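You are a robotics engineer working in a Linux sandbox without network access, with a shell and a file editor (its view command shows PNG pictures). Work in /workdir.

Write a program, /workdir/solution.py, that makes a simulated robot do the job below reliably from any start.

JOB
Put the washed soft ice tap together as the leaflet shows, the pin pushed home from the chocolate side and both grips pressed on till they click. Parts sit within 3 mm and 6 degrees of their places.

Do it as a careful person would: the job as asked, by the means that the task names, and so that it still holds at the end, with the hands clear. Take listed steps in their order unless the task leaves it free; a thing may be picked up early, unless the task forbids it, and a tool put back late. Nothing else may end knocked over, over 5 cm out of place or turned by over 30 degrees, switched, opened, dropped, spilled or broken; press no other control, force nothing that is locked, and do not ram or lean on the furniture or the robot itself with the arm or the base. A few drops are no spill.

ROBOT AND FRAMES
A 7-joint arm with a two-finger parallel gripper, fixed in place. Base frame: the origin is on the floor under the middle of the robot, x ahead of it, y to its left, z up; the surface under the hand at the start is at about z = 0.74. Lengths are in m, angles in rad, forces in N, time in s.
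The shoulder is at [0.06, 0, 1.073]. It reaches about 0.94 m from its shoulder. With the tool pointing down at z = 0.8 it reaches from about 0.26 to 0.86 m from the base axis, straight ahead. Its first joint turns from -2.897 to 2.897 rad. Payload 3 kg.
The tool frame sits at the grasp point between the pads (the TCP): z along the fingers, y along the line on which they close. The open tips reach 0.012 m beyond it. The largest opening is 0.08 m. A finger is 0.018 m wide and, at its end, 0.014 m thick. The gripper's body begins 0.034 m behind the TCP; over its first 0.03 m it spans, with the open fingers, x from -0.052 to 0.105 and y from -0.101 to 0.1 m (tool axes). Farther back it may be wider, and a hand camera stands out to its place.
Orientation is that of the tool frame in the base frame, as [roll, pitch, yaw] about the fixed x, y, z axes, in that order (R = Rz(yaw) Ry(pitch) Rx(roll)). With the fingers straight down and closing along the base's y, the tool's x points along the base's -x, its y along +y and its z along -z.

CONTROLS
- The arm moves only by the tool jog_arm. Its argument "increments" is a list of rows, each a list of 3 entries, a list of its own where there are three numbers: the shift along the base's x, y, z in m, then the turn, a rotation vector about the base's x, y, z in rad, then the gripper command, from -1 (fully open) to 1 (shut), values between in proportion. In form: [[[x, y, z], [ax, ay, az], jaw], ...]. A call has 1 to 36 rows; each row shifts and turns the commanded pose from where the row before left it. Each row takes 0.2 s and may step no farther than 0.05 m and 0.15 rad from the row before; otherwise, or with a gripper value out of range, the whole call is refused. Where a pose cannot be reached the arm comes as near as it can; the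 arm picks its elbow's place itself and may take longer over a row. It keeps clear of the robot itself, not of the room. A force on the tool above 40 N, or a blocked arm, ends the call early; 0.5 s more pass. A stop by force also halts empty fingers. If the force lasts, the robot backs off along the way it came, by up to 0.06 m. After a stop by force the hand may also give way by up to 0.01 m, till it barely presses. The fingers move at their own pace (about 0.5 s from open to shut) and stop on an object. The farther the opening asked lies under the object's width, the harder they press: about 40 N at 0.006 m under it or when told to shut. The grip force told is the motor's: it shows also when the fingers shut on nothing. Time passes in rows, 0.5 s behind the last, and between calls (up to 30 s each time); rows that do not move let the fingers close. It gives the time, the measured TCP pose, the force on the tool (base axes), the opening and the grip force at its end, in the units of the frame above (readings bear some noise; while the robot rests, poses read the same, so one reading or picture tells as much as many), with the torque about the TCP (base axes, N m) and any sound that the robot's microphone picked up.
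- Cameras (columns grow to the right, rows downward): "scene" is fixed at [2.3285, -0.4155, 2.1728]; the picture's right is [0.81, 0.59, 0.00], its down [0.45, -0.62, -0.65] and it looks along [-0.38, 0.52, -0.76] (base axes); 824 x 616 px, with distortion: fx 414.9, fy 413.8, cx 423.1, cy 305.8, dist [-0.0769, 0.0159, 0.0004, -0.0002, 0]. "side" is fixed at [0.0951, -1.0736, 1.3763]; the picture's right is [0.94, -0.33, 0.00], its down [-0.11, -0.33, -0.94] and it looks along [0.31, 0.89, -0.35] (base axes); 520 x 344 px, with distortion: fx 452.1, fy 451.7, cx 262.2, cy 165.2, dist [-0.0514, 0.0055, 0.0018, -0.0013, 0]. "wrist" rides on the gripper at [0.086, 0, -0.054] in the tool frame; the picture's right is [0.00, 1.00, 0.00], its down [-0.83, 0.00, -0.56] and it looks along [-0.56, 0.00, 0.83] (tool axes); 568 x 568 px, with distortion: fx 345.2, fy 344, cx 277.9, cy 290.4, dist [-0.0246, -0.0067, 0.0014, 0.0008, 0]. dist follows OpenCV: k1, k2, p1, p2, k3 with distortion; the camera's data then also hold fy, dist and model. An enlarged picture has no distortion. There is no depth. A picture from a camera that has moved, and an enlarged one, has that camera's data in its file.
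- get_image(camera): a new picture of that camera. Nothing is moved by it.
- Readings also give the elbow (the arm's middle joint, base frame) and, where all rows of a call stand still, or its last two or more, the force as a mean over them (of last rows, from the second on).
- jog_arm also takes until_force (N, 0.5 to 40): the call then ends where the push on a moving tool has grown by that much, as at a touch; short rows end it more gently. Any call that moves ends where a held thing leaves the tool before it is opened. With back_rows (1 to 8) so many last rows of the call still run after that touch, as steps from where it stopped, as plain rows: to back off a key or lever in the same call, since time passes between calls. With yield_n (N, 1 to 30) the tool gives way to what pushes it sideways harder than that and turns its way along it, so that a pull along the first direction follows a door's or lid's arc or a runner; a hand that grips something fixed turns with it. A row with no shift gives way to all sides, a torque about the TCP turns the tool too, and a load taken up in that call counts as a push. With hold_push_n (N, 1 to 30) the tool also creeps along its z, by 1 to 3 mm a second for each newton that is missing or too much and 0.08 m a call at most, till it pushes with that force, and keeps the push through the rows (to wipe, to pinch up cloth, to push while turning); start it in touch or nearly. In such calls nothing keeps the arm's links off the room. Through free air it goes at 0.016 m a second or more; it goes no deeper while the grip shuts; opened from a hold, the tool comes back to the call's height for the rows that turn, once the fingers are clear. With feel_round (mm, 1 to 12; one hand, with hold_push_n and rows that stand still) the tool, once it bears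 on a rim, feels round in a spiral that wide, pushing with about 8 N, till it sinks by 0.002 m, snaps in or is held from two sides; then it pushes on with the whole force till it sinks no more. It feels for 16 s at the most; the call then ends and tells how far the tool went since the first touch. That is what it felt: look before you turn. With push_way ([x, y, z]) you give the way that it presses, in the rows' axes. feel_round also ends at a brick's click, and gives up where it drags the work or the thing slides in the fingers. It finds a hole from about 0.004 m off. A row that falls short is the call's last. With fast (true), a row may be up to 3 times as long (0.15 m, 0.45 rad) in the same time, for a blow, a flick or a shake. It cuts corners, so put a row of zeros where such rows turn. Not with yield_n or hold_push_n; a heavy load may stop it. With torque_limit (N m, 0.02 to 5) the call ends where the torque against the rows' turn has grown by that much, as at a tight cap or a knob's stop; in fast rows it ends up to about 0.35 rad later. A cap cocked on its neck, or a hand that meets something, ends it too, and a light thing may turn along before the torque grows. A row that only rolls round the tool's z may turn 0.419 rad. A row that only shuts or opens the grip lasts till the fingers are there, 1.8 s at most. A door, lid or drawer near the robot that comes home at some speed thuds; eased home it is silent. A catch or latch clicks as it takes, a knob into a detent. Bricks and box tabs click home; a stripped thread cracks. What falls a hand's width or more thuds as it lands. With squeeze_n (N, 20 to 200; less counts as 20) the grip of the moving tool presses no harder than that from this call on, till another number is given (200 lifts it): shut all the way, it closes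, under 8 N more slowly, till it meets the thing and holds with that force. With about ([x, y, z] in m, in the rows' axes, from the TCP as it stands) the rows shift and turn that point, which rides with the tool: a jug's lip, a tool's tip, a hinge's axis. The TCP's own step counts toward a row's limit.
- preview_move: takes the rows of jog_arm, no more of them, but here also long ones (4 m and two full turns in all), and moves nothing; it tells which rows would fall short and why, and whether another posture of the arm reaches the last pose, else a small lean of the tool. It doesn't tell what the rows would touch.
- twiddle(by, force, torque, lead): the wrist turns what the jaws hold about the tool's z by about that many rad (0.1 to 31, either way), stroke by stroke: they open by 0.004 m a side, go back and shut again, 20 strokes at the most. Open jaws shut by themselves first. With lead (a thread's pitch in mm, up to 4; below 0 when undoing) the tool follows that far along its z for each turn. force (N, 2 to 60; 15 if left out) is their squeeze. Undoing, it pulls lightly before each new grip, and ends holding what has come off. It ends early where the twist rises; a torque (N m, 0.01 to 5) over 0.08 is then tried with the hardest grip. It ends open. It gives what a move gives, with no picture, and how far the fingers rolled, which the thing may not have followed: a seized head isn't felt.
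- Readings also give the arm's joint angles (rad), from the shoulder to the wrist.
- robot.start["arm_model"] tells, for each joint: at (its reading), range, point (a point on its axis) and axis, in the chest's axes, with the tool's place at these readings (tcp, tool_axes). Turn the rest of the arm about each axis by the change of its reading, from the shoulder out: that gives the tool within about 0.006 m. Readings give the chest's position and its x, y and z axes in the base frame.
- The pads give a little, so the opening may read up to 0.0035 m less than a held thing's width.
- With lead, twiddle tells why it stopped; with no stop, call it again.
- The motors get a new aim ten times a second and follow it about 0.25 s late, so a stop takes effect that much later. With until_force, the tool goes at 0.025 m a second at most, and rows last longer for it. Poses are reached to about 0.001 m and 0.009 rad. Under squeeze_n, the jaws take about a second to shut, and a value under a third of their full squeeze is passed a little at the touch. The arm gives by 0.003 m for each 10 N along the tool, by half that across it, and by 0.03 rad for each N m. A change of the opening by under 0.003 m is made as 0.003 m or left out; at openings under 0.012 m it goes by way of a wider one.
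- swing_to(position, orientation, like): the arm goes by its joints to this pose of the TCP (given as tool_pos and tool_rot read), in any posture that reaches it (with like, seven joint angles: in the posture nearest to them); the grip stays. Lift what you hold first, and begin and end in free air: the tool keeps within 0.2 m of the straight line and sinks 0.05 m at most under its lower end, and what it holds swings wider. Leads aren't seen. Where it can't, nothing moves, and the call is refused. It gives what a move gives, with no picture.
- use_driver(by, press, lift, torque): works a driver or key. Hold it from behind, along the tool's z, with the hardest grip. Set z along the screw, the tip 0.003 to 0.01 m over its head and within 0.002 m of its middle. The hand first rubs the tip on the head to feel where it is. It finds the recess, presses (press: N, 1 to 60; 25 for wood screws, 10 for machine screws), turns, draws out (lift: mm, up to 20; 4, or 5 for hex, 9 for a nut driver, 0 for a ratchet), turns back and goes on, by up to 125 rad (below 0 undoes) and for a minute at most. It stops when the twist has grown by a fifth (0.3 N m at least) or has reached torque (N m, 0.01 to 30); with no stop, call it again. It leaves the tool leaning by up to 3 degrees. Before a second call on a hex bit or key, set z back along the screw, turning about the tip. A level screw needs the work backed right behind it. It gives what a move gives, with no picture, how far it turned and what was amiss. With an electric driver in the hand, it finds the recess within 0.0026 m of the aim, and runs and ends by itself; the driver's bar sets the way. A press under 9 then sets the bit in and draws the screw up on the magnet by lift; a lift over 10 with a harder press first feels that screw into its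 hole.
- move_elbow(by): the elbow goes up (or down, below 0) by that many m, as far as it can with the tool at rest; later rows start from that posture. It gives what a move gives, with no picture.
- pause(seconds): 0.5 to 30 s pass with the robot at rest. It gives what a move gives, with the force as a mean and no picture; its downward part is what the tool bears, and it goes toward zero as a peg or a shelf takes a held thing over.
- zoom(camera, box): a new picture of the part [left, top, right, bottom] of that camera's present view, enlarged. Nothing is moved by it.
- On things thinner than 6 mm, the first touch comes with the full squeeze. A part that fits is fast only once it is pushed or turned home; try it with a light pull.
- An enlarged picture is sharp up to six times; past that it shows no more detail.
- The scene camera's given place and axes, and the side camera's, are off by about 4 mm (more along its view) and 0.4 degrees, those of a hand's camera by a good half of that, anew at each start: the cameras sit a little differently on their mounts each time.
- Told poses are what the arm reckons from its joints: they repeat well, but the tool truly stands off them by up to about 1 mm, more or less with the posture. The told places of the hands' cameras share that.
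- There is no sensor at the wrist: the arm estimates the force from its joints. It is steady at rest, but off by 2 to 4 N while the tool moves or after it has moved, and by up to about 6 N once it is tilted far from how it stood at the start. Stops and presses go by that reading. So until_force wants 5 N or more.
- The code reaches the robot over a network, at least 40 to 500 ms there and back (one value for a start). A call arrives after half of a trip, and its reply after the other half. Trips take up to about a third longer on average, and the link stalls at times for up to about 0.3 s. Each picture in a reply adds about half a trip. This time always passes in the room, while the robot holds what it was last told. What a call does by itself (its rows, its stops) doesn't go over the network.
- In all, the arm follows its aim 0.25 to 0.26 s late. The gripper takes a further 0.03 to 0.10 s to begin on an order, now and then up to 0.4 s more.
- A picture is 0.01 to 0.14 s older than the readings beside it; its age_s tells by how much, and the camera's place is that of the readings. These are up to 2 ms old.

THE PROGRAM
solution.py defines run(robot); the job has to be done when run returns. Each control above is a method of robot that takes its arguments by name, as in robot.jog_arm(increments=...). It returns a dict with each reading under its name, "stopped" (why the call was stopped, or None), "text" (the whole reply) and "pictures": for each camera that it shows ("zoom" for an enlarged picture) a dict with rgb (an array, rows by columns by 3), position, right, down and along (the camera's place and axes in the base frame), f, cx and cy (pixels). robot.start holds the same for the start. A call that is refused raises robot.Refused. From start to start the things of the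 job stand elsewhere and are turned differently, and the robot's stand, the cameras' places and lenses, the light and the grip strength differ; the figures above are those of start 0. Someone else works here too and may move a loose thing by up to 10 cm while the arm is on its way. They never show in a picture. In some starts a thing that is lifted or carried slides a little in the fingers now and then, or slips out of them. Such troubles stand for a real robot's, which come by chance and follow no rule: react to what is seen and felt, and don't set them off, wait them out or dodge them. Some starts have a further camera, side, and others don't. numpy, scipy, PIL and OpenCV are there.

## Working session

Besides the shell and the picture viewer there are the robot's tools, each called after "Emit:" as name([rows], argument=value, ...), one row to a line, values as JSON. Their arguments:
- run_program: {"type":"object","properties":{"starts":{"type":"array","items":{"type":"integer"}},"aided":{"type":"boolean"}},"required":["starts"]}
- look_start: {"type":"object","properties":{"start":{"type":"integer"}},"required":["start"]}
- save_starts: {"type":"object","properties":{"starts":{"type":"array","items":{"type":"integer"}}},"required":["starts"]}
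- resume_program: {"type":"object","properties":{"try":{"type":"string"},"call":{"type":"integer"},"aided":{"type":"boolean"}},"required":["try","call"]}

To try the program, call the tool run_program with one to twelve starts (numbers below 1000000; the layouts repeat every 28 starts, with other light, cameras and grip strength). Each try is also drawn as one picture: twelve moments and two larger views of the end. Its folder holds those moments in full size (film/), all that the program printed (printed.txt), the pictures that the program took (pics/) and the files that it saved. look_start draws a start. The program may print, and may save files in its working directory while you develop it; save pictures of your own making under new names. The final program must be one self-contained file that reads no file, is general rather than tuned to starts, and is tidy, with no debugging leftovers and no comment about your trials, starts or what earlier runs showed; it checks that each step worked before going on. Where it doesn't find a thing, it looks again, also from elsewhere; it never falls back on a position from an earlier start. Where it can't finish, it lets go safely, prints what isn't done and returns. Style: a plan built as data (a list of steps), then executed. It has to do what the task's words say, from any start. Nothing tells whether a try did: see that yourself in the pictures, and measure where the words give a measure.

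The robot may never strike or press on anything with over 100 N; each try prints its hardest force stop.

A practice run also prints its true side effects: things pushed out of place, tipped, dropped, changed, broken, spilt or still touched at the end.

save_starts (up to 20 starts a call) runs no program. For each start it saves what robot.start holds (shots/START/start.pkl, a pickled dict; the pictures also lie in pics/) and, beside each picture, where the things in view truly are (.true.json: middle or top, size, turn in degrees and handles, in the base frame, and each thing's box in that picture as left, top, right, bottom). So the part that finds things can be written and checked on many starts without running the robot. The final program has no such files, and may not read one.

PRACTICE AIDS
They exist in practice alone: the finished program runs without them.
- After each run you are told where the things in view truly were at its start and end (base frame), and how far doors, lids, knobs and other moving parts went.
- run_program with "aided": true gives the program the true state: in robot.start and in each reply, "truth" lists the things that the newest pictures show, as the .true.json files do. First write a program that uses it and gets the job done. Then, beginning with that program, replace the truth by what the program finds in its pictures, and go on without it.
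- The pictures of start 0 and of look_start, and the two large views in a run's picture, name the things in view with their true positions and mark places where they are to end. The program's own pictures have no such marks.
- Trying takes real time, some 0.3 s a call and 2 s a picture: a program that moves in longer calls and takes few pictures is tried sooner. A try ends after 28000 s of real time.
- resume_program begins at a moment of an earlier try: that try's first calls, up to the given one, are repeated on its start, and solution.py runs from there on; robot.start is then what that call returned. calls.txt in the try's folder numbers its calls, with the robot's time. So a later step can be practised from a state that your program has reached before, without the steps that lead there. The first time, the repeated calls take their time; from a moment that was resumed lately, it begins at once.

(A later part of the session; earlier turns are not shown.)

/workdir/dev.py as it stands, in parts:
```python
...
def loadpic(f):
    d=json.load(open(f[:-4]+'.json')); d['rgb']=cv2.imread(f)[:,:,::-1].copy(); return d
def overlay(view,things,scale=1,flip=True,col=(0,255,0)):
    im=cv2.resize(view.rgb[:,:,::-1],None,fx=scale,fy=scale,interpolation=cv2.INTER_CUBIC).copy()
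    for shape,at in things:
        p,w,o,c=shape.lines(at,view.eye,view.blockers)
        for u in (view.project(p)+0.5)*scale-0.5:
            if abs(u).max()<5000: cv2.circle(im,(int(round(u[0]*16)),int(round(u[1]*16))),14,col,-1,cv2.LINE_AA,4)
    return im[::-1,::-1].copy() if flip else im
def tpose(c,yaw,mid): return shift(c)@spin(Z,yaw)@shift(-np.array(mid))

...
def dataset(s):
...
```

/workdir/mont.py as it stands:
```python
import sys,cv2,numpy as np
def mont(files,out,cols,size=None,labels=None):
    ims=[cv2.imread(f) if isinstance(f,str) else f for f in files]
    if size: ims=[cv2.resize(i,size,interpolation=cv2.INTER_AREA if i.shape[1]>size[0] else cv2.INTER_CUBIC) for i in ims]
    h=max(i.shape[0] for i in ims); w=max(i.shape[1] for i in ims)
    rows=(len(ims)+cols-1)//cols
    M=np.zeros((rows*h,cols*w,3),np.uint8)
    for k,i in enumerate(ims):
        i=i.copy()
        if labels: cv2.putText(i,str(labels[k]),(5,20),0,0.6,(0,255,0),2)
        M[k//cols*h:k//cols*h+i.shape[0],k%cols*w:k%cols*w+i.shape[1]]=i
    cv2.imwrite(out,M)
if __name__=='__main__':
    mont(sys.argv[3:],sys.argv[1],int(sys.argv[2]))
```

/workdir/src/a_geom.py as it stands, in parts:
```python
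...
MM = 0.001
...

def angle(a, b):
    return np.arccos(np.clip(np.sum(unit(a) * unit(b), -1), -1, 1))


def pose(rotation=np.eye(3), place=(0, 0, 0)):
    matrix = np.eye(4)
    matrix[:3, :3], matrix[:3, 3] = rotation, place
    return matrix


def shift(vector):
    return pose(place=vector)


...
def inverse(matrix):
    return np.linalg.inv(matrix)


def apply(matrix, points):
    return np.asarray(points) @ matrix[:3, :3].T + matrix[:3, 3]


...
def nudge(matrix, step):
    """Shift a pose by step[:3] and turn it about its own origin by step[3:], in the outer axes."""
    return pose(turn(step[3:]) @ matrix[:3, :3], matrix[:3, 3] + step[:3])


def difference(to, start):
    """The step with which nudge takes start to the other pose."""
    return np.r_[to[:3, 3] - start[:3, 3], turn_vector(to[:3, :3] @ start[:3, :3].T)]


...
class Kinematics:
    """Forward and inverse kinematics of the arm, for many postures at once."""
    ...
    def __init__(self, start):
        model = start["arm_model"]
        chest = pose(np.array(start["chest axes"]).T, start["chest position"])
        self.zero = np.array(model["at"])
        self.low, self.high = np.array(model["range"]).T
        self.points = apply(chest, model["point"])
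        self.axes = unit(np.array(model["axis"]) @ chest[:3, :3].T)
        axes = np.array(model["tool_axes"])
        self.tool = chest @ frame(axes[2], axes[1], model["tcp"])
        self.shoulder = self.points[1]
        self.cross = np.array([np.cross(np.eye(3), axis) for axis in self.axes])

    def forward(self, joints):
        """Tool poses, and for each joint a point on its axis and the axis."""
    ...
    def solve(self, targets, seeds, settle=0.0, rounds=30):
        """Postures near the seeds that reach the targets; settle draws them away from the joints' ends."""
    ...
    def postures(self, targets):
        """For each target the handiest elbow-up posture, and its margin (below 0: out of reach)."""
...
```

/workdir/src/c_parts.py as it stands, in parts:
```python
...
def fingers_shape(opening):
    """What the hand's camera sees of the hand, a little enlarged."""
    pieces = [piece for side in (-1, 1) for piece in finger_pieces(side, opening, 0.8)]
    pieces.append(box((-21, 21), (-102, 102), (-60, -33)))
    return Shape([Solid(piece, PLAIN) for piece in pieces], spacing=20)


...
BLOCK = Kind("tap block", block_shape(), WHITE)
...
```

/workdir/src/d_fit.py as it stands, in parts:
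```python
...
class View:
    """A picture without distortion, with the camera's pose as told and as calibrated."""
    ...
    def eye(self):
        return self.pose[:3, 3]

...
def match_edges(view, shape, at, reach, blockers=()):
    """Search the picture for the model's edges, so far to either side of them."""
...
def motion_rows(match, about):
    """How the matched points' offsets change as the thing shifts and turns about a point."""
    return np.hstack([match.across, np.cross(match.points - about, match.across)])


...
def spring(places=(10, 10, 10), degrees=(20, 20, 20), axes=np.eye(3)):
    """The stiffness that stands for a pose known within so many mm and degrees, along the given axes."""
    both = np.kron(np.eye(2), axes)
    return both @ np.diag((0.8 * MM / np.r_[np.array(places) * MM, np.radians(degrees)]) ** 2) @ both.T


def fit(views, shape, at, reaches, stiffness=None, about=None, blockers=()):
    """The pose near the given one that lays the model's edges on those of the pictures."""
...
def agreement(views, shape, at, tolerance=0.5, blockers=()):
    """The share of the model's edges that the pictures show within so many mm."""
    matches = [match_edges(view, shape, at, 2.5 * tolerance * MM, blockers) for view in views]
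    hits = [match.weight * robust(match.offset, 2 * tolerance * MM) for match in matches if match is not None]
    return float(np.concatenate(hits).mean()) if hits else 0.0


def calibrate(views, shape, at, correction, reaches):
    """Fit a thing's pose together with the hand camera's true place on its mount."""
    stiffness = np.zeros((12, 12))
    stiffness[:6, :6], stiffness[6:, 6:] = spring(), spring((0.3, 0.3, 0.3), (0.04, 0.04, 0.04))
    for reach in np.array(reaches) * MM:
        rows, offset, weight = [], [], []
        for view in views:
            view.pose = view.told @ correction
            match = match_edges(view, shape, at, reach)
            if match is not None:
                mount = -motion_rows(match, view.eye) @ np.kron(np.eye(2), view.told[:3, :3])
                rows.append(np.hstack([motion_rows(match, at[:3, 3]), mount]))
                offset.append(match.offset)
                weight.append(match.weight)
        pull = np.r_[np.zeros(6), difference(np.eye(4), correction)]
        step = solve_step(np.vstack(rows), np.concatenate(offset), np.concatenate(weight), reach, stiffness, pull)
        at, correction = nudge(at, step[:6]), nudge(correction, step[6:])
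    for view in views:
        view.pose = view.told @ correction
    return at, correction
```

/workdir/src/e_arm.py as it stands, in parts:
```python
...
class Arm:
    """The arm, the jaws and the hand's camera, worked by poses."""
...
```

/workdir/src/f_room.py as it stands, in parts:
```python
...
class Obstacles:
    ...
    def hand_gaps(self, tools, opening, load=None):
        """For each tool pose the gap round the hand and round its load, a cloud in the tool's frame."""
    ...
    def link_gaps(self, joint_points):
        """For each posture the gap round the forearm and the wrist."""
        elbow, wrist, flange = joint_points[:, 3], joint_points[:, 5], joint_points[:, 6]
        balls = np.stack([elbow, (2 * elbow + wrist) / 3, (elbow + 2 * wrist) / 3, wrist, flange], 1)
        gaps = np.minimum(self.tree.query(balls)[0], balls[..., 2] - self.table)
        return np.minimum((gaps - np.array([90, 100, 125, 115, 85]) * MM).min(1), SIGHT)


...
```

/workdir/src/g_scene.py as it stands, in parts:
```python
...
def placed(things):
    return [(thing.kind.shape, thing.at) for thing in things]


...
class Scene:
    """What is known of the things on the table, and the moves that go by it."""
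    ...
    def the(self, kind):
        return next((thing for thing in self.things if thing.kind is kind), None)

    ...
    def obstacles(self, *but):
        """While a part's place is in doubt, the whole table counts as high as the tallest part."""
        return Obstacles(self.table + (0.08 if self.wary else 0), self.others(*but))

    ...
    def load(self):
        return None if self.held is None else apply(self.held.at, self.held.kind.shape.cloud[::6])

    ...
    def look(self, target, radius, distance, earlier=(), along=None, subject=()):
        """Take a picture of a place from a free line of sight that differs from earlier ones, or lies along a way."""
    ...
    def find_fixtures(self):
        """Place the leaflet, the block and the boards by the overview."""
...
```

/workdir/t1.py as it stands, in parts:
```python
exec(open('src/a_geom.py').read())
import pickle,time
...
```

View /workdir/v/a.png

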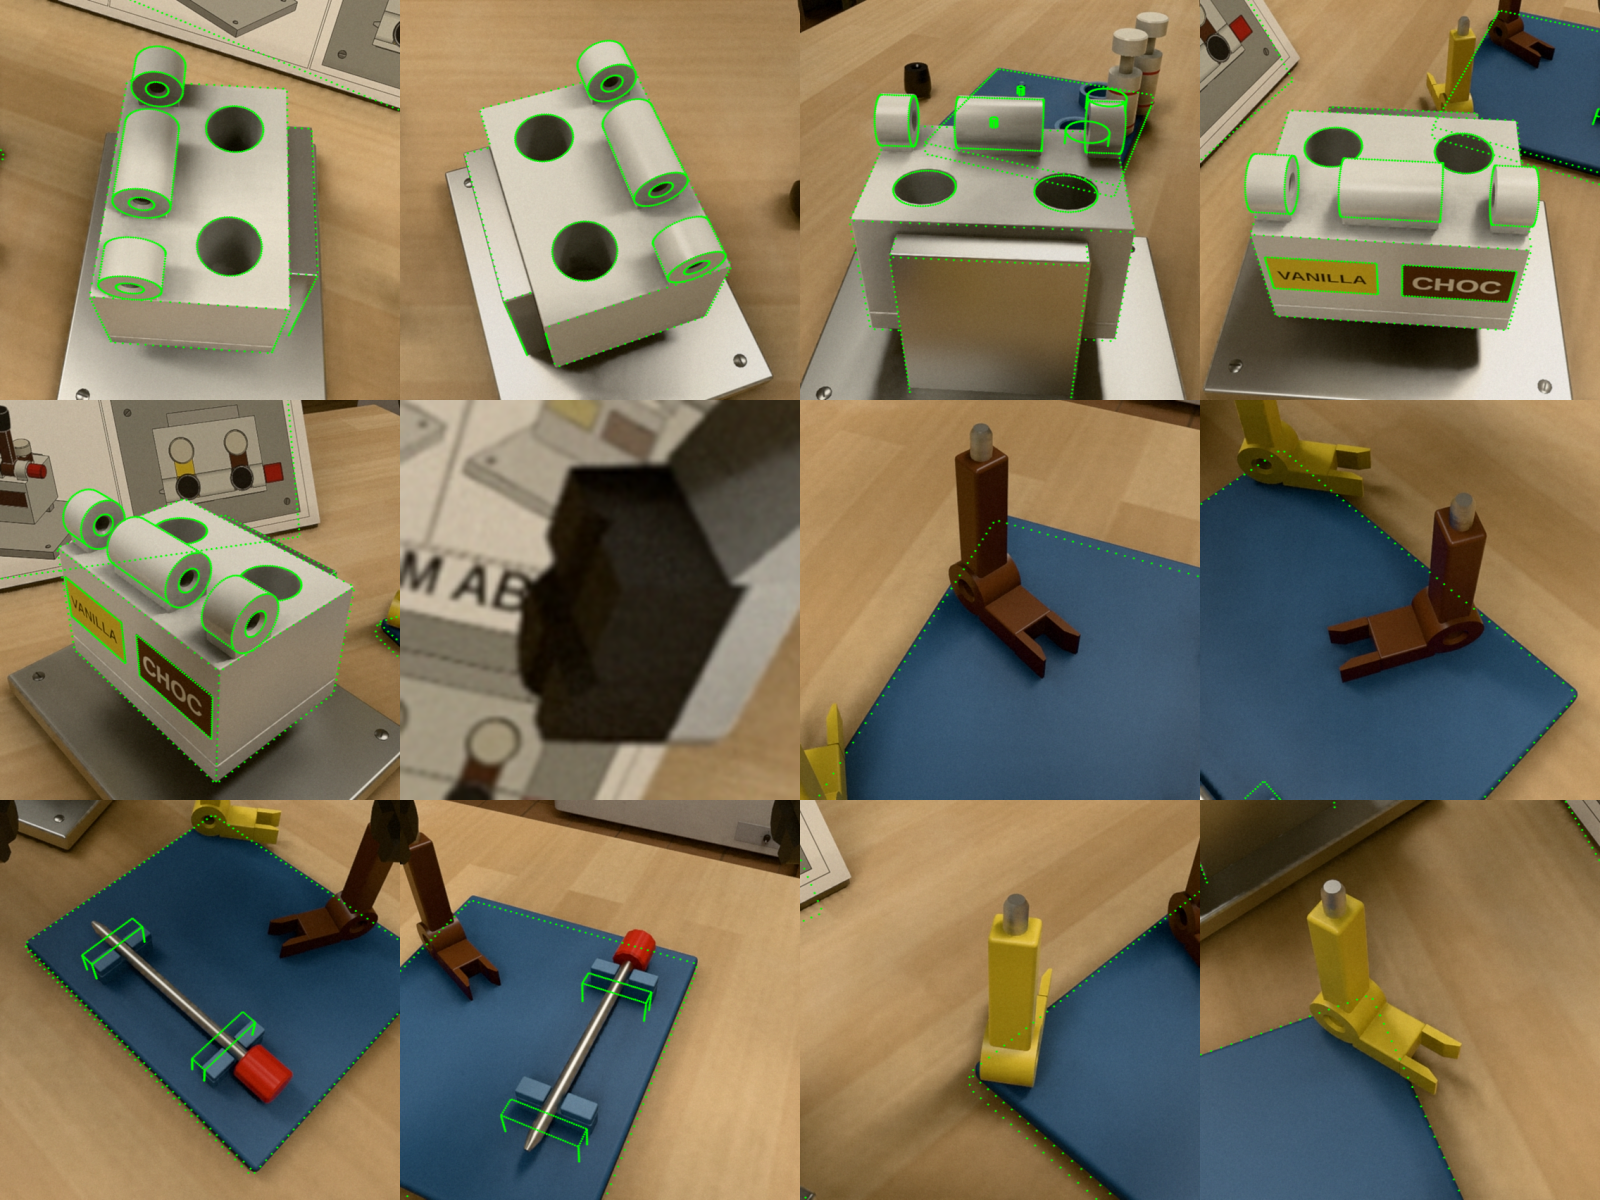

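Emit:
run_program(starts=[2,4,6,7,8,9,11,13,15,16,17,18], aided=true)

```text
start 2: the program ran to its end; ended at 74 s after 44 calls; force stops 0; side effects: none; picture: runs/012_start2/film.png
truly, at the start (base frame, m): soft ice tap block middle [0.438, 0.626, 0.8], turned 27.0 degrees; draw valve middle [0.148, 0.822, 0.752], turned 39.0 degrees; vanilla lever middle [0.483, 0.561, 0.759], turned 133.0 degrees; draw valve middle [0.245, 0.734, 0.789], turned 38.0 degrees; chocolate lever middle [0.626, 0.455, 0.789], turned 68.0 degrees; pivot pin middle [0.517, 0.403, 0.762], turned -45.0 degrees; lever grip middle [0.114, 0.739, 0.752], turned -43.0 degrees; lever grip middle [0.177, 0.694, 0.764], turned 127.0 degrees
truly, at the end (base frame, m): soft ice tap block middle [0.438, 0.626, 0.8], turned 27.0 degrees; draw valve middle [0.148, 0.822, 0.752], turned 39.0 degrees; vanilla lever middle [0.483, 0.561, 0.759], turned 133.0 degrees; draw valve middle [0.245, 0.734, 0.789], turned 38.0 degrees; chocolate lever middle [0.626, 0.455, 0.789], turned 68.0 degrees; pivot pin middle [0.517, 0.403, 0.762], turned -45.0 degrees; lever grip middle [0.114, 0.739, 0.752], turned -43.0 degrees; lever grip middle [0.177, 0.694, 0.764], turned 127.0 degrees; valve board middle [0.239, 0.735, 0.751], turned -58.0 degrees; soft ice tap leaflet middle [0.565, 0.873, 0.873], turned -49.0 degrees
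7 ['leafl', 'tap b', 'lever', 'valve'] 0.7415 8

start 4: the program ran to its end; ended at 78 s after 44 calls; force stops 0; side effects: none; picture: runs/012_start4/film.png
truly, at the start (base frame, m): soft ice tap block middle [0.64, 0.169, 0.8], turned -76.0 degrees; draw valve middle [0.65, 0.445, 0.789], turned -144.0 degrees; vanilla lever middle [0.657, 0.058, 0.748], turned -130.0 degrees; draw valve middle [0.548, 0.389, 0.789], turned 36.0 degrees; chocolate lever middle [0.608, -0.093, 0.789], turned 172.0 degrees; pivot pin middle [0.535, -0.082, 0.762], turned -94.0 degrees; lever grip middle [0.57, 0.332, 0.764], turned 156.0 degrees; lever grip middle [0.746, 0.319, 0.752], turned -107.0 degrees; lever board middle [0.579, -0.08, 0.752], turned -94.0 degrees
truly, at the end (base frame, m): soft ice tap block middle [0.64, 0.169, 0.8], turned -76.0 degrees; draw valve middle [0.65, 0.445, 0.789], turned -144.0 degrees; vanilla lever middle [0.657, 0.058, 0.748], turned -130.0 degrees; draw valve middle [0.548, 0.389, 0.789], turned 36.0 degrees; chocolate lever middle [0.608, -0.093, 0.789], turned 172.0 degrees; pivot pin middle [0.535, -0.082, 0.762], turned -94.0 degrees; lever grip middle [0.57, 0.332, 0.764], turned 156.0 degrees; lever grip middle [0.746, 0.319, 0.752], turned -107.0 degrees; valve board middle [0.591, 0.389, 0.751], turned -86.0 degrees; soft ice tap leaflet middle [0.901, 0.202, 0.873], turned -100.0 degrees
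7 ['leafl', 'tap b', 'lever', 'valve'] 0.7422 8

start 6: the program ran to its end; ended at 75 s after 44 calls; force stops 0; side effects: none; picture: runs/012_start6/film.png
truly, at the start (base frame, m): soft ice tap block middle [0.392, 0.616, 0.8], turned -108.0 degrees; draw valve middle [0.316, 0.834, 0.752], turned 127.0 degrees; vanilla lever middle [0.52, 0.492, 0.789], turned 43.0 degrees; draw valve middle [0.196, 0.618, 0.752], turned 138.0 degrees; chocolate lever middle [0.595, 0.443, 0.789], turned -144.0 degrees; pivot pin middle [0.514, 0.4, 0.762], turned -40.0 degrees; lever grip middle [0.139, 0.786, 0.752], turned 36.0 degrees; lever grip middle [0.235, 0.736, 0.764], turned -121.0 degrees
truly, at the end (base frame, m): soft ice tap block middle [0.392, 0.616, 0.8], turned -108.0 degrees; draw valve middle [0.316, 0.834, 0.752], turned 127.0 degrees; vanilla lever middle [0.52, 0.492, 0.789], turned 43.0 degrees; draw valve middle [0.196, 0.618, 0.752], turned 138.0 degrees; chocolate lever middle [0.595, 0.443, 0.789], turned -144.0 degrees; pivot pin middle [0.514, 0.4, 0.762], turned -40.0 degrees; lever grip middle [0.139, 0.786, 0.752], turned 36.0 degrees; lever grip middle [0.235, 0.736, 0.764], turned -121.0 degrees; valve board middle [0.233, 0.75, 0.751], turned -45.0 degrees
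7 ['leafl', 'tap b', 'valve', 'lever'] 0.7417 7

start 7: the program ran to its end; ended at 88 s after 44 calls; force stops 0; side effects: none; picture: runs/012_start7/film.png
truly, at the start (base frame, m): soft ice tap block middle [0.452, 0.639, 0.8], turned -149.0 degrees; draw valve middle [0.233, 0.57, 0.752], turned 128.0 degrees; vanilla lever middle [0.62, 0.423, 0.789], turned 114.0 degrees; draw valve middle [0.352, 0.72, 0.789], turned 11.0 degrees; chocolate lever middle [0.505, 0.477, 0.779], turned -54.0 degrees; pivot pin middle [0.552, 0.368, 0.762], turned -45.0 degrees; lever grip middle [0.278, 0.836, 0.752], turned 169.0 degrees; lever grip middle [0.222, 0.749, 0.764], turned -16.0 degrees; valve board middle [0.274, 0.714, 0.751], turned -47.0 degrees
truly, at the end (base frame, m): soft ice tap block middle [0.452, 0.639, 0.8], turned -149.0 degrees; draw valve middle [0.233, 0.57, 0.752], turned 128.0 degrees; vanilla lever middle [0.62, 0.423, 0.789], turned 114.0 degrees; draw valve middle [0.352, 0.72, 0.789], turned 11.0 degrees; chocolate lever middle [0.505, 0.477, 0.779], turned -54.0 degrees; pivot pin middle [0.552, 0.368, 0.762], turned -45.0 degrees; lever grip middle [0.278, 0.836, 0.752], turned 169.0 degrees; lever grip middle [0.222, 0.749, 0.764], turned -16.0 degrees; valve board middle [0.274, 0.714, 0.751], turned -47.0 degrees; soft ice tap leaflet middle [0.598, 0.826, 0.873], turned -42.0 degrees
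7 ['leafl', 'tap b', 'lever', 'valve'] 0.7461 8

start 8: the program ran to its end; ended at 71 s after 44 calls; force stops 0; side effects: none; picture: runs/012_start8/film.png
truly, at the start (base frame, m): soft ice tap block middle [0.632, 0.164, 0.8], turned 119.0 degrees; draw valve middle [0.565, 0.384, 0.789], turned 37.0 degrees; vanilla lever middle [0.671, 0.065, 0.748], turned -95.0 degrees; draw valve middle [0.477, 0.406, 0.752], turned -92.0 degrees; chocolate lever middle [0.596, -0.078, 0.789], turned 17.0 degrees; pivot pin middle [0.55, -0.085, 0.762], turned -94.0 degrees; lever grip middle [0.586, 0.431, 0.764], turned 2.0 degrees; lever grip middle [0.588, 0.333, 0.764], turned -113.0 degrees; valve board middle [0.595, 0.365, 0.751], turned -90.0 degrees
truly, at the end (base frame, m): soft ice tap block middle [0.632, 0.164, 0.8], turned 119.0 degrees; draw valve middle [0.565, 0.384, 0.789], turned 37.0 degrees; vanilla lever middle [0.671, 0.065, 0.748], turned -95.0 degrees; draw valve middle [0.477, 0.406, 0.752], turned -92.0 degrees; chocolate lever middle [0.596, -0.078, 0.789], turned 17.0 degrees; pivot pin middle [0.55, -0.085, 0.762], turned -94.0 degrees; lever grip middle [0.586, 0.431, 0.764], turned 2.0 degrees; lever grip middle [0.588, 0.333, 0.764], turned -113.0 degrees; valve board middle [0.595, 0.365, 0.751], turned -90.0 degrees
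7 ['leafl', 'tap b', 'lever', 'valve'] 0.7417 8

start 9: the program ran to its end; ended at 74 s after 44 calls; force stops 0; side effects: none; picture: runs/012_start9/film.png
truly, at the start (base frame, m): soft ice tap block middle [0.661, 0.138, 0.8], turned 179.0 degrees; draw valve middle [0.618, 0.494, 0.752], turned 1.0 degrees; vanilla lever middle [0.65, -0.091, 0.789], turned -96.0 degrees; draw valve middle [0.722, 0.441, 0.752], turned -92.0 degrees; chocolate lever middle [0.613, -0.123, 0.789], turned -96.0 degrees; pivot pin middle [0.546, -0.092, 0.762], turned -96.0 degrees; lever grip middle [0.663, 0.222, 0.752], turned 146.0 degrees; lever grip middle [0.597, 0.346, 0.764], turned -134.0 degrees; lever board middle [0.59, -0.091, 0.752], turned -96.0 degrees
truly, at the end (base frame, m): soft ice tap block middle [0.661, 0.138, 0.8], turned 179.0 degrees; draw valve middle [0.618, 0.494, 0.752], turned 1.0 degrees; vanilla lever middle [0.65, -0.091, 0.789], turned -96.0 degrees; draw valve middle [0.722, 0.441, 0.752], turned -92.0 degrees; chocolate lever middle [0.613, -0.123, 0.789], turned -96.0 degrees; pivot pin middle [0.546, -0.092, 0.762], turned -96.0 degrees; lever grip middle [0.663, 0.222, 0.752], turned 146.0 degrees; lever grip middle [0.597, 0.346, 0.764], turned -134.0 degrees; valve board middle [0.597, 0.368, 0.751], turned -89.0 degrees; soft ice tap leaflet middle [0.923, 0.195, 0.873], turned -95.0 degrees; green t-shirt middle [0.641, 0.883, 0.772], its own corners (two of the hem, then the upper outer ends) [[0.646, 0.804, 0.741], [0.637, 0.876, 0.741], [0.739, 0.932, 0.741], [0.564, 0.828, 0.741]], the middle of its top edge [0.663, 0.967, 0.745], 20% lying open
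7 ['leafl', 'tap b', 'lever', 'valve'] 0.7401 8

start 11: the program ran to its end; ended at 71 s after 44 calls; force stops 0; side effects: none; picture: runs/012_start11/film.png
truly, at the start (base frame, m): soft ice tap block middle [0.387, 0.611, 0.8], turned 127.0 degrees; draw valve middle [0.217, 0.744, 0.789], turned -145.0 degrees; vanilla lever middle [0.498, 0.442, 0.789], turned -135.0 degrees; draw valve middle [0.039, 0.682, 0.752], turned 137.0 degrees; chocolate lever middle [0.507, 0.485, 0.789], turned 40.0 degrees; pivot pin middle [0.462, 0.37, 0.762], turned -45.0 degrees; lever grip middle [0.122, 0.742, 0.764], turned -94.0 degrees; lever grip middle [0.308, 0.732, 0.752], turned 149.0 degrees; valve board middle [0.198, 0.714, 0.751], turned -45.0 degrees; lever board middle [0.49, 0.406, 0.752], turned -45.0 degrees
truly, at the end (base frame, m): soft ice tap block middle [0.387, 0.611, 0.8], turned 127.0 degrees; draw valve middle [0.217, 0.744, 0.789], turned -145.0 degrees; vanilla lever middle [0.498, 0.442, 0.789], turned -135.0 degrees; draw valve middle [0.039, 0.682, 0.752], turned 137.0 degrees; chocolate lever middle [0.507, 0.485, 0.789], turned 40.0 degrees; pivot pin middle [0.462, 0.37, 0.762], turned -45.0 degrees; lever grip middle [0.122, 0.742, 0.764], turned -94.0 degrees; lever grip middle [0.308, 0.732, 0.752], turned 149.0 degrees; valve board middle [0.198, 0.714, 0.751], turned -45.0 degrees
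7 ['leafl', 'tap b', 'lever', 'valve'] 0.7426 8

start 13: the program ran to its end; ended at 86 s after 44 calls; force stops 0; side effects: none; picture: runs/012_start13/film.png
truly, at the start (base frame, m): soft ice tap block middle [0.558, 0.268, 0.8], turned 179.0 degrees; draw valve middle [0.601, 0.404, 0.789], turned 70.0 degrees; vanilla lever middle [0.641, 0.169, 0.77], turned -176.0 degrees; draw valve middle [0.655, 0.395, 0.789], turned 140.0 degrees; chocolate lever middle [0.572, 0.174, 0.754], turned 80.0 degrees; pivot pin middle [0.551, 0.019, 0.762], turned -90.0 degrees; lever grip middle [0.445, 0.546, 0.752], turned 86.0 degrees; lever grip middle [0.588, 0.456, 0.764], turned 9.0 degrees; lever board middle [0.595, 0.025, 0.752], turned -90.0 degrees
truly, at the end (base frame, m): soft ice tap block middle [0.558, 0.268, 0.8], turned 179.0 degrees; draw valve middle [0.601, 0.404, 0.789], turned 70.0 degrees; vanilla lever middle [0.641, 0.169, 0.77], turned -176.0 degrees; draw valve middle [0.655, 0.395, 0.789], turned 140.0 degrees; chocolate lever middle [0.572, 0.174, 0.754], turned 80.0 degrees; pivot pin middle [0.551, 0.019, 0.762], turned -90.0 degrees; lever grip middle [0.445, 0.546, 0.752], turned 86.0 degrees; valve board middle [0.594, 0.471, 0.751], turned -96.0 degrees
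7 ['leafl', 'tap b', 'lever', 'valve'] 0.739 7

start 15: the program crashed; ended at 10 s after 6 calls; force stops 0; side effects: none; picture: runs/012_start15/film.png
truly, at the start (base frame, m): soft ice tap block middle [0.526, 0.644, 0.8], turned 119.0 degrees; draw valve middle [0.308, 0.839, 0.789], turned -81.0 degrees; vanilla lever middle [0.57, 0.457, 0.789], turned -93.0 degrees; draw valve middle [0.327, 0.716, 0.789], turned -53.0 degrees; chocolate lever middle [0.642, 0.436, 0.789], turned 97.0 degrees; pivot pin middle [0.592, 0.379, 0.762], turned -37.0 degrees; lever grip middle [0.389, 0.685, 0.752], turned -133.0 degrees; lever grip middle [0.13, 0.777, 0.752], turned 66.0 degrees
truly, at the end (base frame, m): soft ice tap block middle [0.526, 0.644, 0.8], turned 119.0 degrees; draw valve middle [0.308, 0.839, 0.789], turned -81.0 degrees; vanilla lever middle [0.57, 0.457, 0.789], turned -93.0 degrees; draw valve middle [0.327, 0.716, 0.789], turned -53.0 degrees; chocolate lever middle [0.642, 0.436, 0.789], turned 97.0 degrees; pivot pin middle [0.592, 0.379, 0.762], turned -37.0 degrees; lever grip middle [0.389, 0.685, 0.752], turned -133.0 degrees; lever grip middle [0.13, 0.777, 0.752], turned 66.0 degrees; lever board middle [0.615, 0.418, 0.752], turned -37.0 degrees
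Traceback (most recent call last):
  File "solution.py", line 1142, in run
    tag = 'block'; sc.measure_block()
                   ~~~~~~~~~~~~~~~~^^
  File "solution.py", line 1111, in measure_block
    views.append(self.look(apply(block.at, (0, 0, 0.085)), 0.085, 0.24, views, subject=[block]))
                 ~~~~~~~~~^^^^^^^^^^^^^^^^^^^^^^^^^^^^^^^^^^^^^^^^^^^^^^^^^^^^^^^^^^^^^^^^^^^^^
  File "solution.py", line 1052, in look
    raise Trouble("no place to look from")
<run_path>.Trouble: no place to look from

start 16: the program ran to its end; ended at 92 s after 44 calls; force stops 0; side effects: none; picture: runs/012_start16/film.png
truly, at the start (base frame, m): soft ice tap block middle [0.699, 0.321, 0.8], turned -10.0 degrees; draw valve middle [0.65, 0.572, 0.789], turned -72.0 degrees; vanilla lever middle [0.497, 0.223, 0.748], turned -35.0 degrees; draw valve middle [0.593, 0.464, 0.789], turned -92.0 degrees; chocolate lever middle [0.607, 0.085, 0.789], turned -103.0 degrees; pivot pin middle [0.535, 0.064, 0.762], turned -81.0 degrees; lever grip middle [0.554, 0.52, 0.764], turned 102.0 degrees; lever grip middle [0.563, 0.568, 0.764], turned 2.0 degrees; lever board middle [0.578, 0.076, 0.752], turned -81.0 degrees
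truly, at the end (base frame, m): soft ice tap block middle [0.699, 0.321, 0.8], turned -10.0 degrees; draw valve middle [0.65, 0.572, 0.789], turned -72.0 degrees; vanilla lever middle [0.497, 0.223, 0.748], turned -35.0 degrees; draw valve middle [0.593, 0.464, 0.789], turned -92.0 degrees; chocolate lever middle [0.607, 0.085, 0.789], turned -103.0 degrees; pivot pin middle [0.535, 0.064, 0.762], turned -81.0 degrees; lever grip middle [0.554, 0.52, 0.764], turned 102.0 degrees; lever grip middle [0.563, 0.568, 0.764], turned 2.0 degrees; valve board middle [0.587, 0.512, 0.751], turned -93.0 degrees; soft ice tap leaflet middle [0.926, 0.296, 0.873], turned -85.0 degrees
7 ['leafl', 'tap b', 'lever', 'valve'] 0.742 8

start 17: the program ran to its end; ended at 69 s after 44 calls; force stops 0; side effects: none; picture: runs/012_start17/film.png
truly, at the start (base frame, m): soft ice tap block middle [0.389, 0.584, 0.8], turned -167.0 degrees; draw valve middle [0.254, 0.67, 0.789], turned 137.0 degrees; vanilla lever middle [0.511, 0.489, 0.789], turned -91.0 degrees; draw valve middle [0.083, 0.66, 0.752], turned 136.0 degrees; chocolate lever middle [0.556, 0.425, 0.789], turned -78.0 degrees; pivot pin middle [0.482, 0.368, 0.762], turned -45.0 degrees; lever grip middle [0.106, 0.801, 0.754], turned -130.0 degrees; lever grip middle [0.163, 0.589, 0.754], turned 169.0 degrees
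truly, at the end (base frame, m): soft ice tap block middle [0.389, 0.584, 0.8], turned -167.0 degrees; draw valve middle [0.254, 0.67, 0.789], turned 137.0 degrees; vanilla lever middle [0.511, 0.489, 0.789], turned -91.0 degrees; draw valve middle [0.083, 0.66, 0.752], turned 136.0 degrees; chocolate lever middle [0.556, 0.425, 0.789], turned -78.0 degrees; pivot pin middle [0.482, 0.368, 0.762], turned -45.0 degrees; lever grip middle [0.106, 0.801, 0.754], turned -130.0 degrees; lever grip middle [0.163, 0.589, 0.754], turned 169.0 degrees; valve board middle [0.198, 0.714, 0.751], turned -45.0 degrees
7 ['leafl', 'tap b', 'lever', 'valve'] 0.7422 7

start 18: the program ran to its end; ended at 75 s after 44 calls; force stops 0; side effects: none; picture: runs/012_start18/film.png
truly, at the start (base frame, m): soft ice tap block middle [0.409, 0.722, 0.8], turned 116.0 degrees; draw valve middle [0.097, 0.847, 0.752], turned -135.0 degrees; vanilla lever middle [0.509, 0.546, 0.789], turned 84.0 degrees; draw valve middle [0.082, 0.728, 0.752], turned -45.0 degrees; chocolate lever middle [0.412, 0.545, 0.779], turned 49.0 degrees; pivot pin middle [0.479, 0.436, 0.762], turned -52.0 degrees; lever grip middle [0.183, 0.719, 0.764], turned -70.0 degrees; lever grip middle [0.201, 0.772, 0.764], turned 94.0 degrees; lever board middle [0.511, 0.468, 0.752], turned -52.0 degrees
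truly, at the end (base frame, m): soft ice tap block middle [0.409, 0.722, 0.8], turned 116.0 degrees; draw valve middle [0.097, 0.847, 0.752], turned -135.0 degrees; vanilla lever middle [0.509, 0.546, 0.789], turned 84.0 degrees; draw valve middle [0.082, 0.728, 0.752], turned -45.0 degrees; chocolate lever middle [0.412, 0.545, 0.779], turned 49.0 degrees; pivot pin middle [0.479, 0.436, 0.762], turned -52.0 degrees; lever grip middle [0.183, 0.719, 0.764], turned -70.0 degrees; lever grip middle [0.201, 0.772, 0.764], turned 94.0 degrees; valve board middle [0.198, 0.785, 0.751], turned -45.0 degrees
7 ['leafl', 'tap b', 'lever', 'valve'] 0.7387 8
```

```bash
cd /workdir; cat > t10.py <<'E'
from dev import *
D=dataset(7)
ims=[overlay(v,placed(D['things'][:2])) for v in D['block']]
ims+=[cv2.imread(f)[::-1,::-1] for f in sorted(glob.glob('runs/012_start15/pics/*wrist.png'))[1:]]
mont(ims,'v/a.png',4,size=(400,400))
for s in (0,1,2,4,6,7,8,9,11,13,16,17,18):
    D=dataset(s); b=[t for t in D['things'] if t.kind is BLOCK][0]; t=[t for t in D['truth'] if 'block' in t['name']][0]
    print(s,difference(D['corr'],np.eye(4))*1000,difference(b.at,tpose(t['centre'][:2]+[0.74],t['yaw'],[0,0,0]))*1000,np.array([agreement([v],BLOCK.shape,b.at,0.3) for v in D['block']]))
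E
python3 t10.py
```

```text
0 [-0.6  -1.06 -1.21  0.69 -0.49  0.18] [-0.97 -0.37 -0.7   1.49  2.8  -6.16] [0.78 0.81 0.37 0.74 0.64]
1 [ 0.47  0.63  0.3  -0.73  0.59 -0.01] [ 2.32  8.08 -1.96 21.16  7.32  9.37] [0.6  0.23 0.13 0.15 0.12]
2 [ 0.64  0.99  1.56 -0.97  0.62 -0.21] [ 1.65 -0.36  1.54 -1.82 -5.42 -1.51] [0.71 0.55 0.58 0.69 0.7 ]
4 [ 1.2   0.17  1.03 -0.07  1.81  0.2 ] [-0.74 -1.21  2.19  0.51 -0.11 -3.58] [0.75 0.69 0.73 0.8  0.46]
6 [-1.29 -0.78  0.41  1.26 -1.77 -0.03] [ 0.48  0.31  1.69 -0.32 -0.67  4.49] [0.81 0.81 0.75 0.81 0.49]
7 [-0.41 -0.03 -0.06  0.01 -0.5   0.02] [ 1.17 -5.52  6.07 -6.32 -0.8  -7.64] [0.81 0.06 0.12 0.17 0.13]
8 [-1.85  0.63  0.37 -0.51 -2.35 -0.05] [ -1.56   0.09   1.68  -0.06   3.01 -10.96] [0.8  0.76 0.77 0.84 0.77]
9 [-0.12 -0.27 -0.19  0.74  0.02  0.17] [ 1.2  -0.18  0.05  2.64 -0.05  3.06] [0.72 0.74 0.78 0.83 0.78]
11 [-0.34 -0.58  0.49  0.85 -0.2   0.31] [ 1.5   0.19  2.58  0.39 -0.69 -9.21] [0.68 0.81 0.81 0.6  0.41]
13 [ 0.78 -1.57 -1.1   1.78  1.13  0.12] [ 0.38 -0.1  -0.97 -2.66  2.29 -9.58] [0.51 0.47 0.42 0.48 0.52]
16 [ 0.01 -1.04  0.49  1.61 -0.25 -0.22] [-0.32  1.09  2.05  0.6  -0.65 -6.67] [0.83 0.73 0.66 0.81 0.54]
17 [ 0.03 -0.62  1.19  1.11 -0.13 -0.19] [-1.1   1.68  2.19 -1.31 -0.12  2.57] [0.73 0.65 0.73 0.64 0.69]
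18 [-0.46 -0.57 -0.4   0.64 -0.57 -0.01] [ -0.88  -2.38  -1.25 -10.15   1.82  -7.72] [0.81 0.23 0.1  0.07 0.2 ]
```

View /workdir/v/a.png

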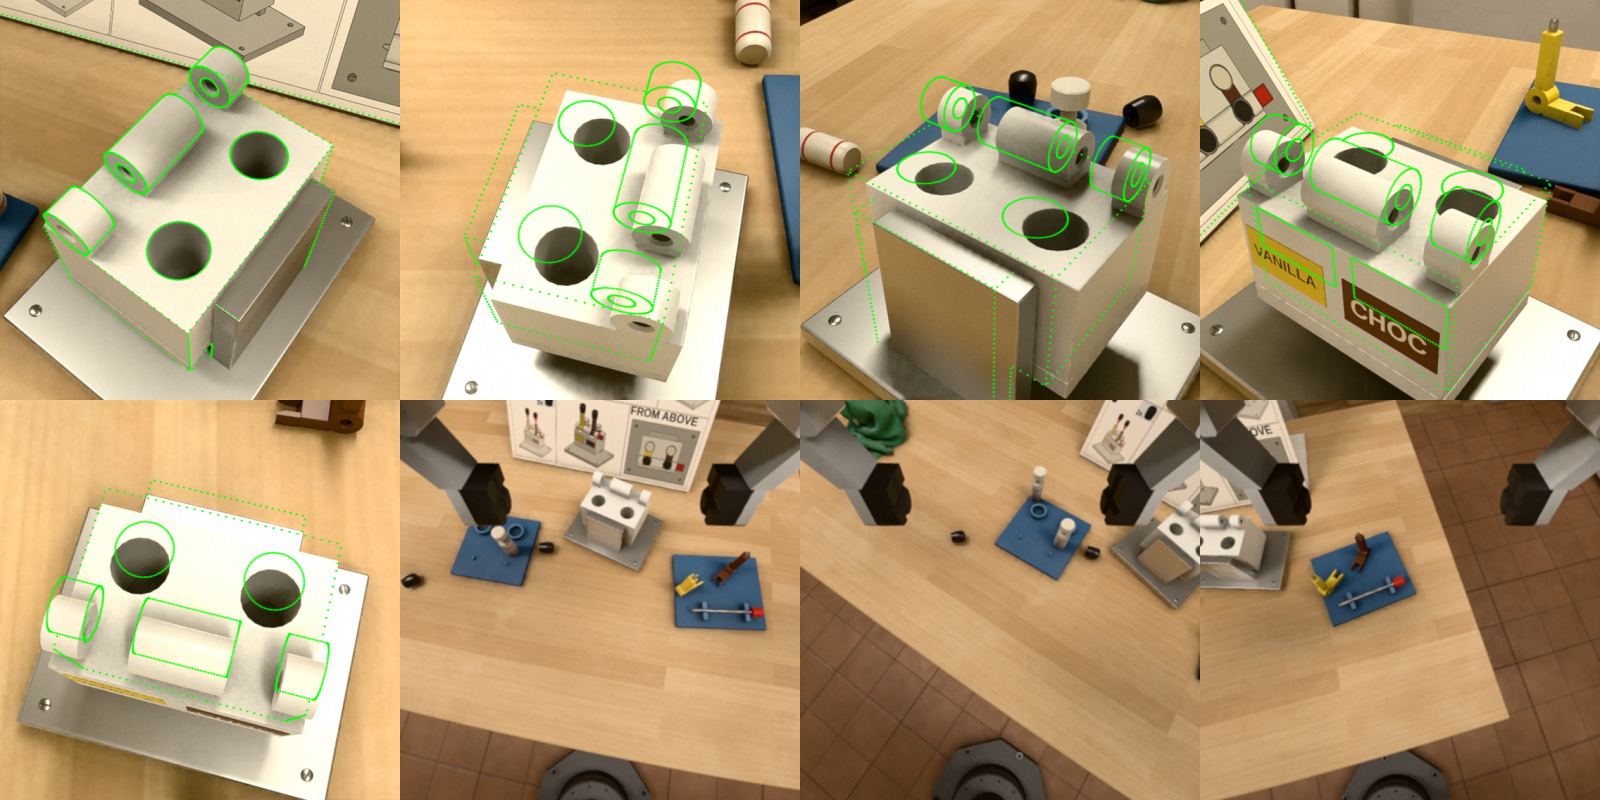

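```bash
cd /workdir; python3 - <<'E'
s=open('src/d_fit.py').read()
s=s[:s.index('def calibrate(')]+'''def cross_matrix(vector):
    return np.cross(np.eye(3), vector)


def calibrate(views, shape, at, level=None):
    """An upright thing's pose and the hand camera's true place on its mount, from fits in single views.

    level, if known by touch, is the height of the thing's origin.
    """
    centred = at @ shift(shape.middle)
    normal, right = np.zeros((12, 12)), np.zeros(12)
    normal[6:, 6:] = np.diag(np.r_[[2 * MM] * 3, [0.004] * 3] ** -2.0)
    normal[3, 3] = normal[4, 4] = 0.001 ** -2
    right[3:5] = normal[3, 3] * np.cross(at[:3, 2], Z)[:2]
    if level is not None:
        normal[2, 2] = (0.2 * MM) ** -2
        right[2] = normal[2, 2] * (level - at[2, 3])
    seen, used = at, 0
    for view in views:
        view.pose = view.told
        seen = fit([view], shape, at, (12, 8, 5), spring((10, 10, 10), (0.05, 0.05, 1)))
        seen = fit([view], shape, seen, (4, 2.5, 1.5, 1, 0.6, 0.4))
        match = match_edges(view, shape, seen, 0.6 * MM)
        if agreement([view], shape, seen) < 0.4:
            continue
        rows = motion_rows(match, centred[:3, 3])
        spread = np.linalg.inv(rows.T @ (rows * match.weight[:, None]) + spring()) * (1.5 * MM) ** 2
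        weight = np.linalg.inv(spread + np.diag(np.r_[[0.3 * MM] * 3, [0.001] * 3] ** 2))
        axes = view.told[:3, :3]
        effect = np.block([[np.eye(3), np.zeros((3, 3)), -axes, cross_matrix(centred[:3, 3] - view.eye) @ axes],
                           [np.zeros((3, 3)), np.eye(3), np.zeros((3, 3)), -axes]])
        normal += effect.T @ weight @ effect
        right += effect.T @ weight @ difference(seen @ shift(shape.middle), centred)
        used += 1
    if used < 3:
        return None
    step = np.linalg.solve(normal, right)
    return nudge(centred, step[:6]) @ shift(-shape.middle), nudge(np.eye(4), step[6:])
'''
s=s.replace("    seen, used = at, 0\n","    used = 0\n")
s=s.replace('''def cross_matrix(vector):
    return np.cross(np.eye(3), vector)


''','')
open('src/d_fit.py','w').write(s)
s=open('src/a_geom.py').read()
s=s.replace('''def angle(a, b):''','''def cross_matrix(vector):
    return np.cross(np.eye(3), vector)


def angle(a, b):''').replace("np.array([np.cross(np.eye(3), axis) for axis in self.axes])","[cross_matrix(axis) for axis in self.axes]")
open('src/a_geom.py','w').write(s)
E
cat > t10.py <<'E'
from dev import *
class R: pass
for s in (0,1,2,4,6,7,8,9,11,13,16,17,18):
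    D=dataset(s); t=[t for t in D['truth'] if 'block' in t['name']][0]; T=tpose(t['centre'][:2]+[0.74],t['yaw'],[0,0,0])
    r=R(); r.start=pickle.load(open(f'shots/{s}/start.pkl','rb')); sc=Scene(Arm(r)); sc.overview=D['over']
    for v in D['over']: v.pose=v.told
    sc.find_fixtures(); a0=sc.the(BLOCK).at
    at,c=calibrate(D['block'],BLOCK.shape,a0); z=at[2,3]
    at,c=calibrate(D['block'],BLOCK.shape,a0,0.74)
    for v in D['block']: v.pose=v.told@c
    print(s,round(z,4),difference(c,np.eye(4))*1000,difference(at,T)*1000,np.array([agreement([v],BLOCK.shape,at,0.3) for v in D['block']]))
    sc.correction=c; sc.table=at[2,3]
    for v in D['over']: v.pose=v.told@c
    sc.find_fixtures(); sc.the(BLOCK).at=at
    f=sorted(glob.glob(f'/workdir/runs/*_start{s}/data.pkl'))[-1]; E=pickle.load(open(f,'rb')); E['corr']=c; E['table']=at[2,3]; E['things']=[(t.kind.name,t.at) for t in sc.things]; pickle.dump(E,open(f,'wb'))
E
python3 t10.py
cat > t11.py <<'E'
from dev import *
class R: pass
r=R(); r.start=pickle.load(open(f'shots/15/start.pkl','rb')); sc=Scene(Arm(r))
for f in sorted(glob.glob('runs/012_start15/pics/*wrist.png'))[1:]:
    v=View(loadpic(f),tint=sc.tint); v.blockers=[(fingers_shape(0.08),v.told@inverse(sc.arm.mount))]; sc.overview.append(v)
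sc.find_fixtures()
for t in sc.things: print(t.kind.name,t.at[:3,3],np.degrees(np.arctan2(t.at[1,0],t.at[0,0])))
mont([overlay(v,placed(sc.things)) for v in sc.overview],'v/a.png',3,size=(450,450))
E
python3 t11.py
```

```text
0 0.7407 [-0.62 -1.19 -2.25 -1.24 -0.22 -0.16] [-0.69 -0.34  0.04  0.5   0.2  -5.91] [0.79 0.74 0.48 0.73 0.72]
1 0.741 [ 0.53 -2.78 -2.19  3.67  1.39  1.13] [ 0.47  0.33  0.05 -0.13  0.02  6.9 ] [0.79 0.8  0.8  0.62 0.79]
2 0.7408 [ 0.77  0.05  3.71 -0.96 -0.14 -1.16] [ 1.06 -0.18  0.06 -0.18 -0.24 -1.75] [0.72 0.75 0.76 0.71 0.73]
4 0.7412 [ 0.85 -1.68  3.35 -2.33  3.64  3.76] [-0.73 -1.25  0.07  0.21 -0.17 -5.13] [0.79 0.81 0.7  0.79 0.79]
6 0.7416 [-1.12 -1.55  1.77  2.19 -2.84 -0.38] [ 0.53  0.39  0.1  -0.27 -0.38  4.96] [0.69 0.83 0.64 0.7  0.61]
leaflet [0.64 0.85 0.74] -55.40016575545847
tap block [0.53 0.64 0.74] 118.38022635313388
lever board [0.61 0.41 0.74] -37.29752192543696
valve board [0.3  0.74 0.74] -45.028440379019784Traceback (most recent call last):
  File "/workdir/t10.py", line 8, in <module>
    at,c=calibrate(D['block'],BLOCK.shape,a0); z=at[2,3]
    ^^^^
TypeError: cannot unpack non-iterable NoneType object
```

View /workdir/v/a.png

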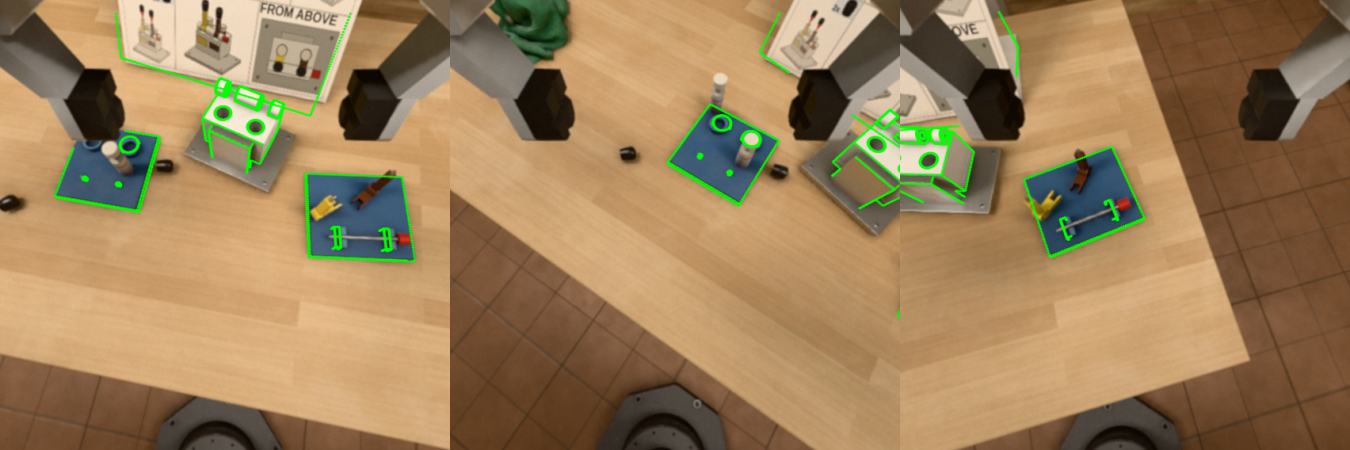

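```bash
cd /workdir; cat >> dev.py <<'E'
class Mock:
    class Refused(Exception): pass
    def __init__(s,n):
        s.start=pickle.load(open(f'/workdir/shots/{n}/start.pkl','rb')); s.o=dict(s.start); s.K=Kinematics(s.start); s.log=[]
    def put(s,T,q):
        s.o=dict(s.o,tool_pos=T[:3,3].tolist(),tool_rot=Rotation.from_matrix(T[:3,:3]).as_euler('xyz').tolist(),stopped=None); s.o['joint angles']=list(q); return s.o
    def swing_to(s,position,orientation,like):
        s.log.append('swing'); return s.put(pose(Rotation.from_euler('xyz',orientation).as_matrix(),position),like)
E
cat > t11.py <<'E'
from dev import *
r=Mock(15); sc=Scene(Arm(r))
for f in sorted(glob.glob('runs/012_start15/pics/*wrist.png'))[1:]:
    v=View(loadpic(f),tint=sc.tint); v.blockers=[(fingers_shape(0.08),v.told@inverse(sc.arm.mount))]; sc.overview.append(v)
sc.find_fixtures()
T=v.told@inverse(sc.arm.mount); q,m=sc.kinematics.postures([T]); sc.arm.reading=r.put(T,q[0])
tr=sc.travel
def travel(g,j):
    print('try',g[:3,3],j,sc.obstacles().hand_gaps([g],0.08),sc.obstacles().link_gaps(sc.kinematics.forward(j)[1])); tr(g,j)
sc.travel=travel; sc.view=lambda *a:None
try: sc.look(apply(sc.the(BLOCK).at, (0, 0, 0.085)), 0.085, 0.24, [], subject=[sc.the(BLOCK)])
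except Trouble as e: print(e)
print(q,sc.obstacles().hand_gaps([T],0.08),sc.obstacles().link_gaps(sc.kinematics.forward(q)[1]))
D=dataset(7); r=Mock(7); sc=Scene(Arm(r)); sc.overview=D['over']
for v in D['over']: v.pose=v.told
sc.find_fixtures(); at=sc.the(BLOCK).at; shape=BLOCK.shape; ims=[]
print(at[:3,3]*1000)
for view in D['block']:
    view.pose=view.told
    s1 = fit([view], shape, at, (12, 8, 5), spring((10, 10, 10), (0.05, 0.05, 1)))
    s2 = fit([view], shape, s1, (4, 2.5, 1.5, 1, 0.6, 0.4))
    print(difference(s1,at)*1000,difference(s2,at)*1000,agreement([view],shape,s2)); ims.append(overlay(view,[(shape,s2)]))
mont(ims,'v/a.png',5,size=(330,330))
E
python3 t11.py
```

```text
try [0.5  0.61 0.98] [0.95 0.83 0.   1.05 0.01 1.34 0.16] [0.04] [0.04]
[[ 0.52  0.26 -0.    1.56  0.    1.63  0.  ]] [0.04] [0.04]
[451.26 633.67 748.48]
[ 0.67  0.26 -2.59  0.01 -1.81  3.73] [  1.94   0.51  -2.87  -0.88 -14.38  -0.18] 0.8848577855384319
[  4.55   8.66  12.84  -0.01   0.43 -70.46] [  0.91  10.56  11.1   29.72  22.67 -69.73] 0.1791441663746401
[-10.04   6.68 -10.69   0.51  -0.04 -93.62] [  -7.5     6.86  -11.23    6.42  -26.22 -120.85] 0.26281482470813194
[-5.13  5.04  2.2   1.06 -1.4  39.51] [ -3.77   6.03   2.2    6.05 -19.18  29.19] 0.2996671149577254
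[-2.79  6.79 -1.91 -0.12 -0.32  1.05] [-1.95  7.27 -2.    4.41 -7.87  0.9 ] 0.8636813588745906
```

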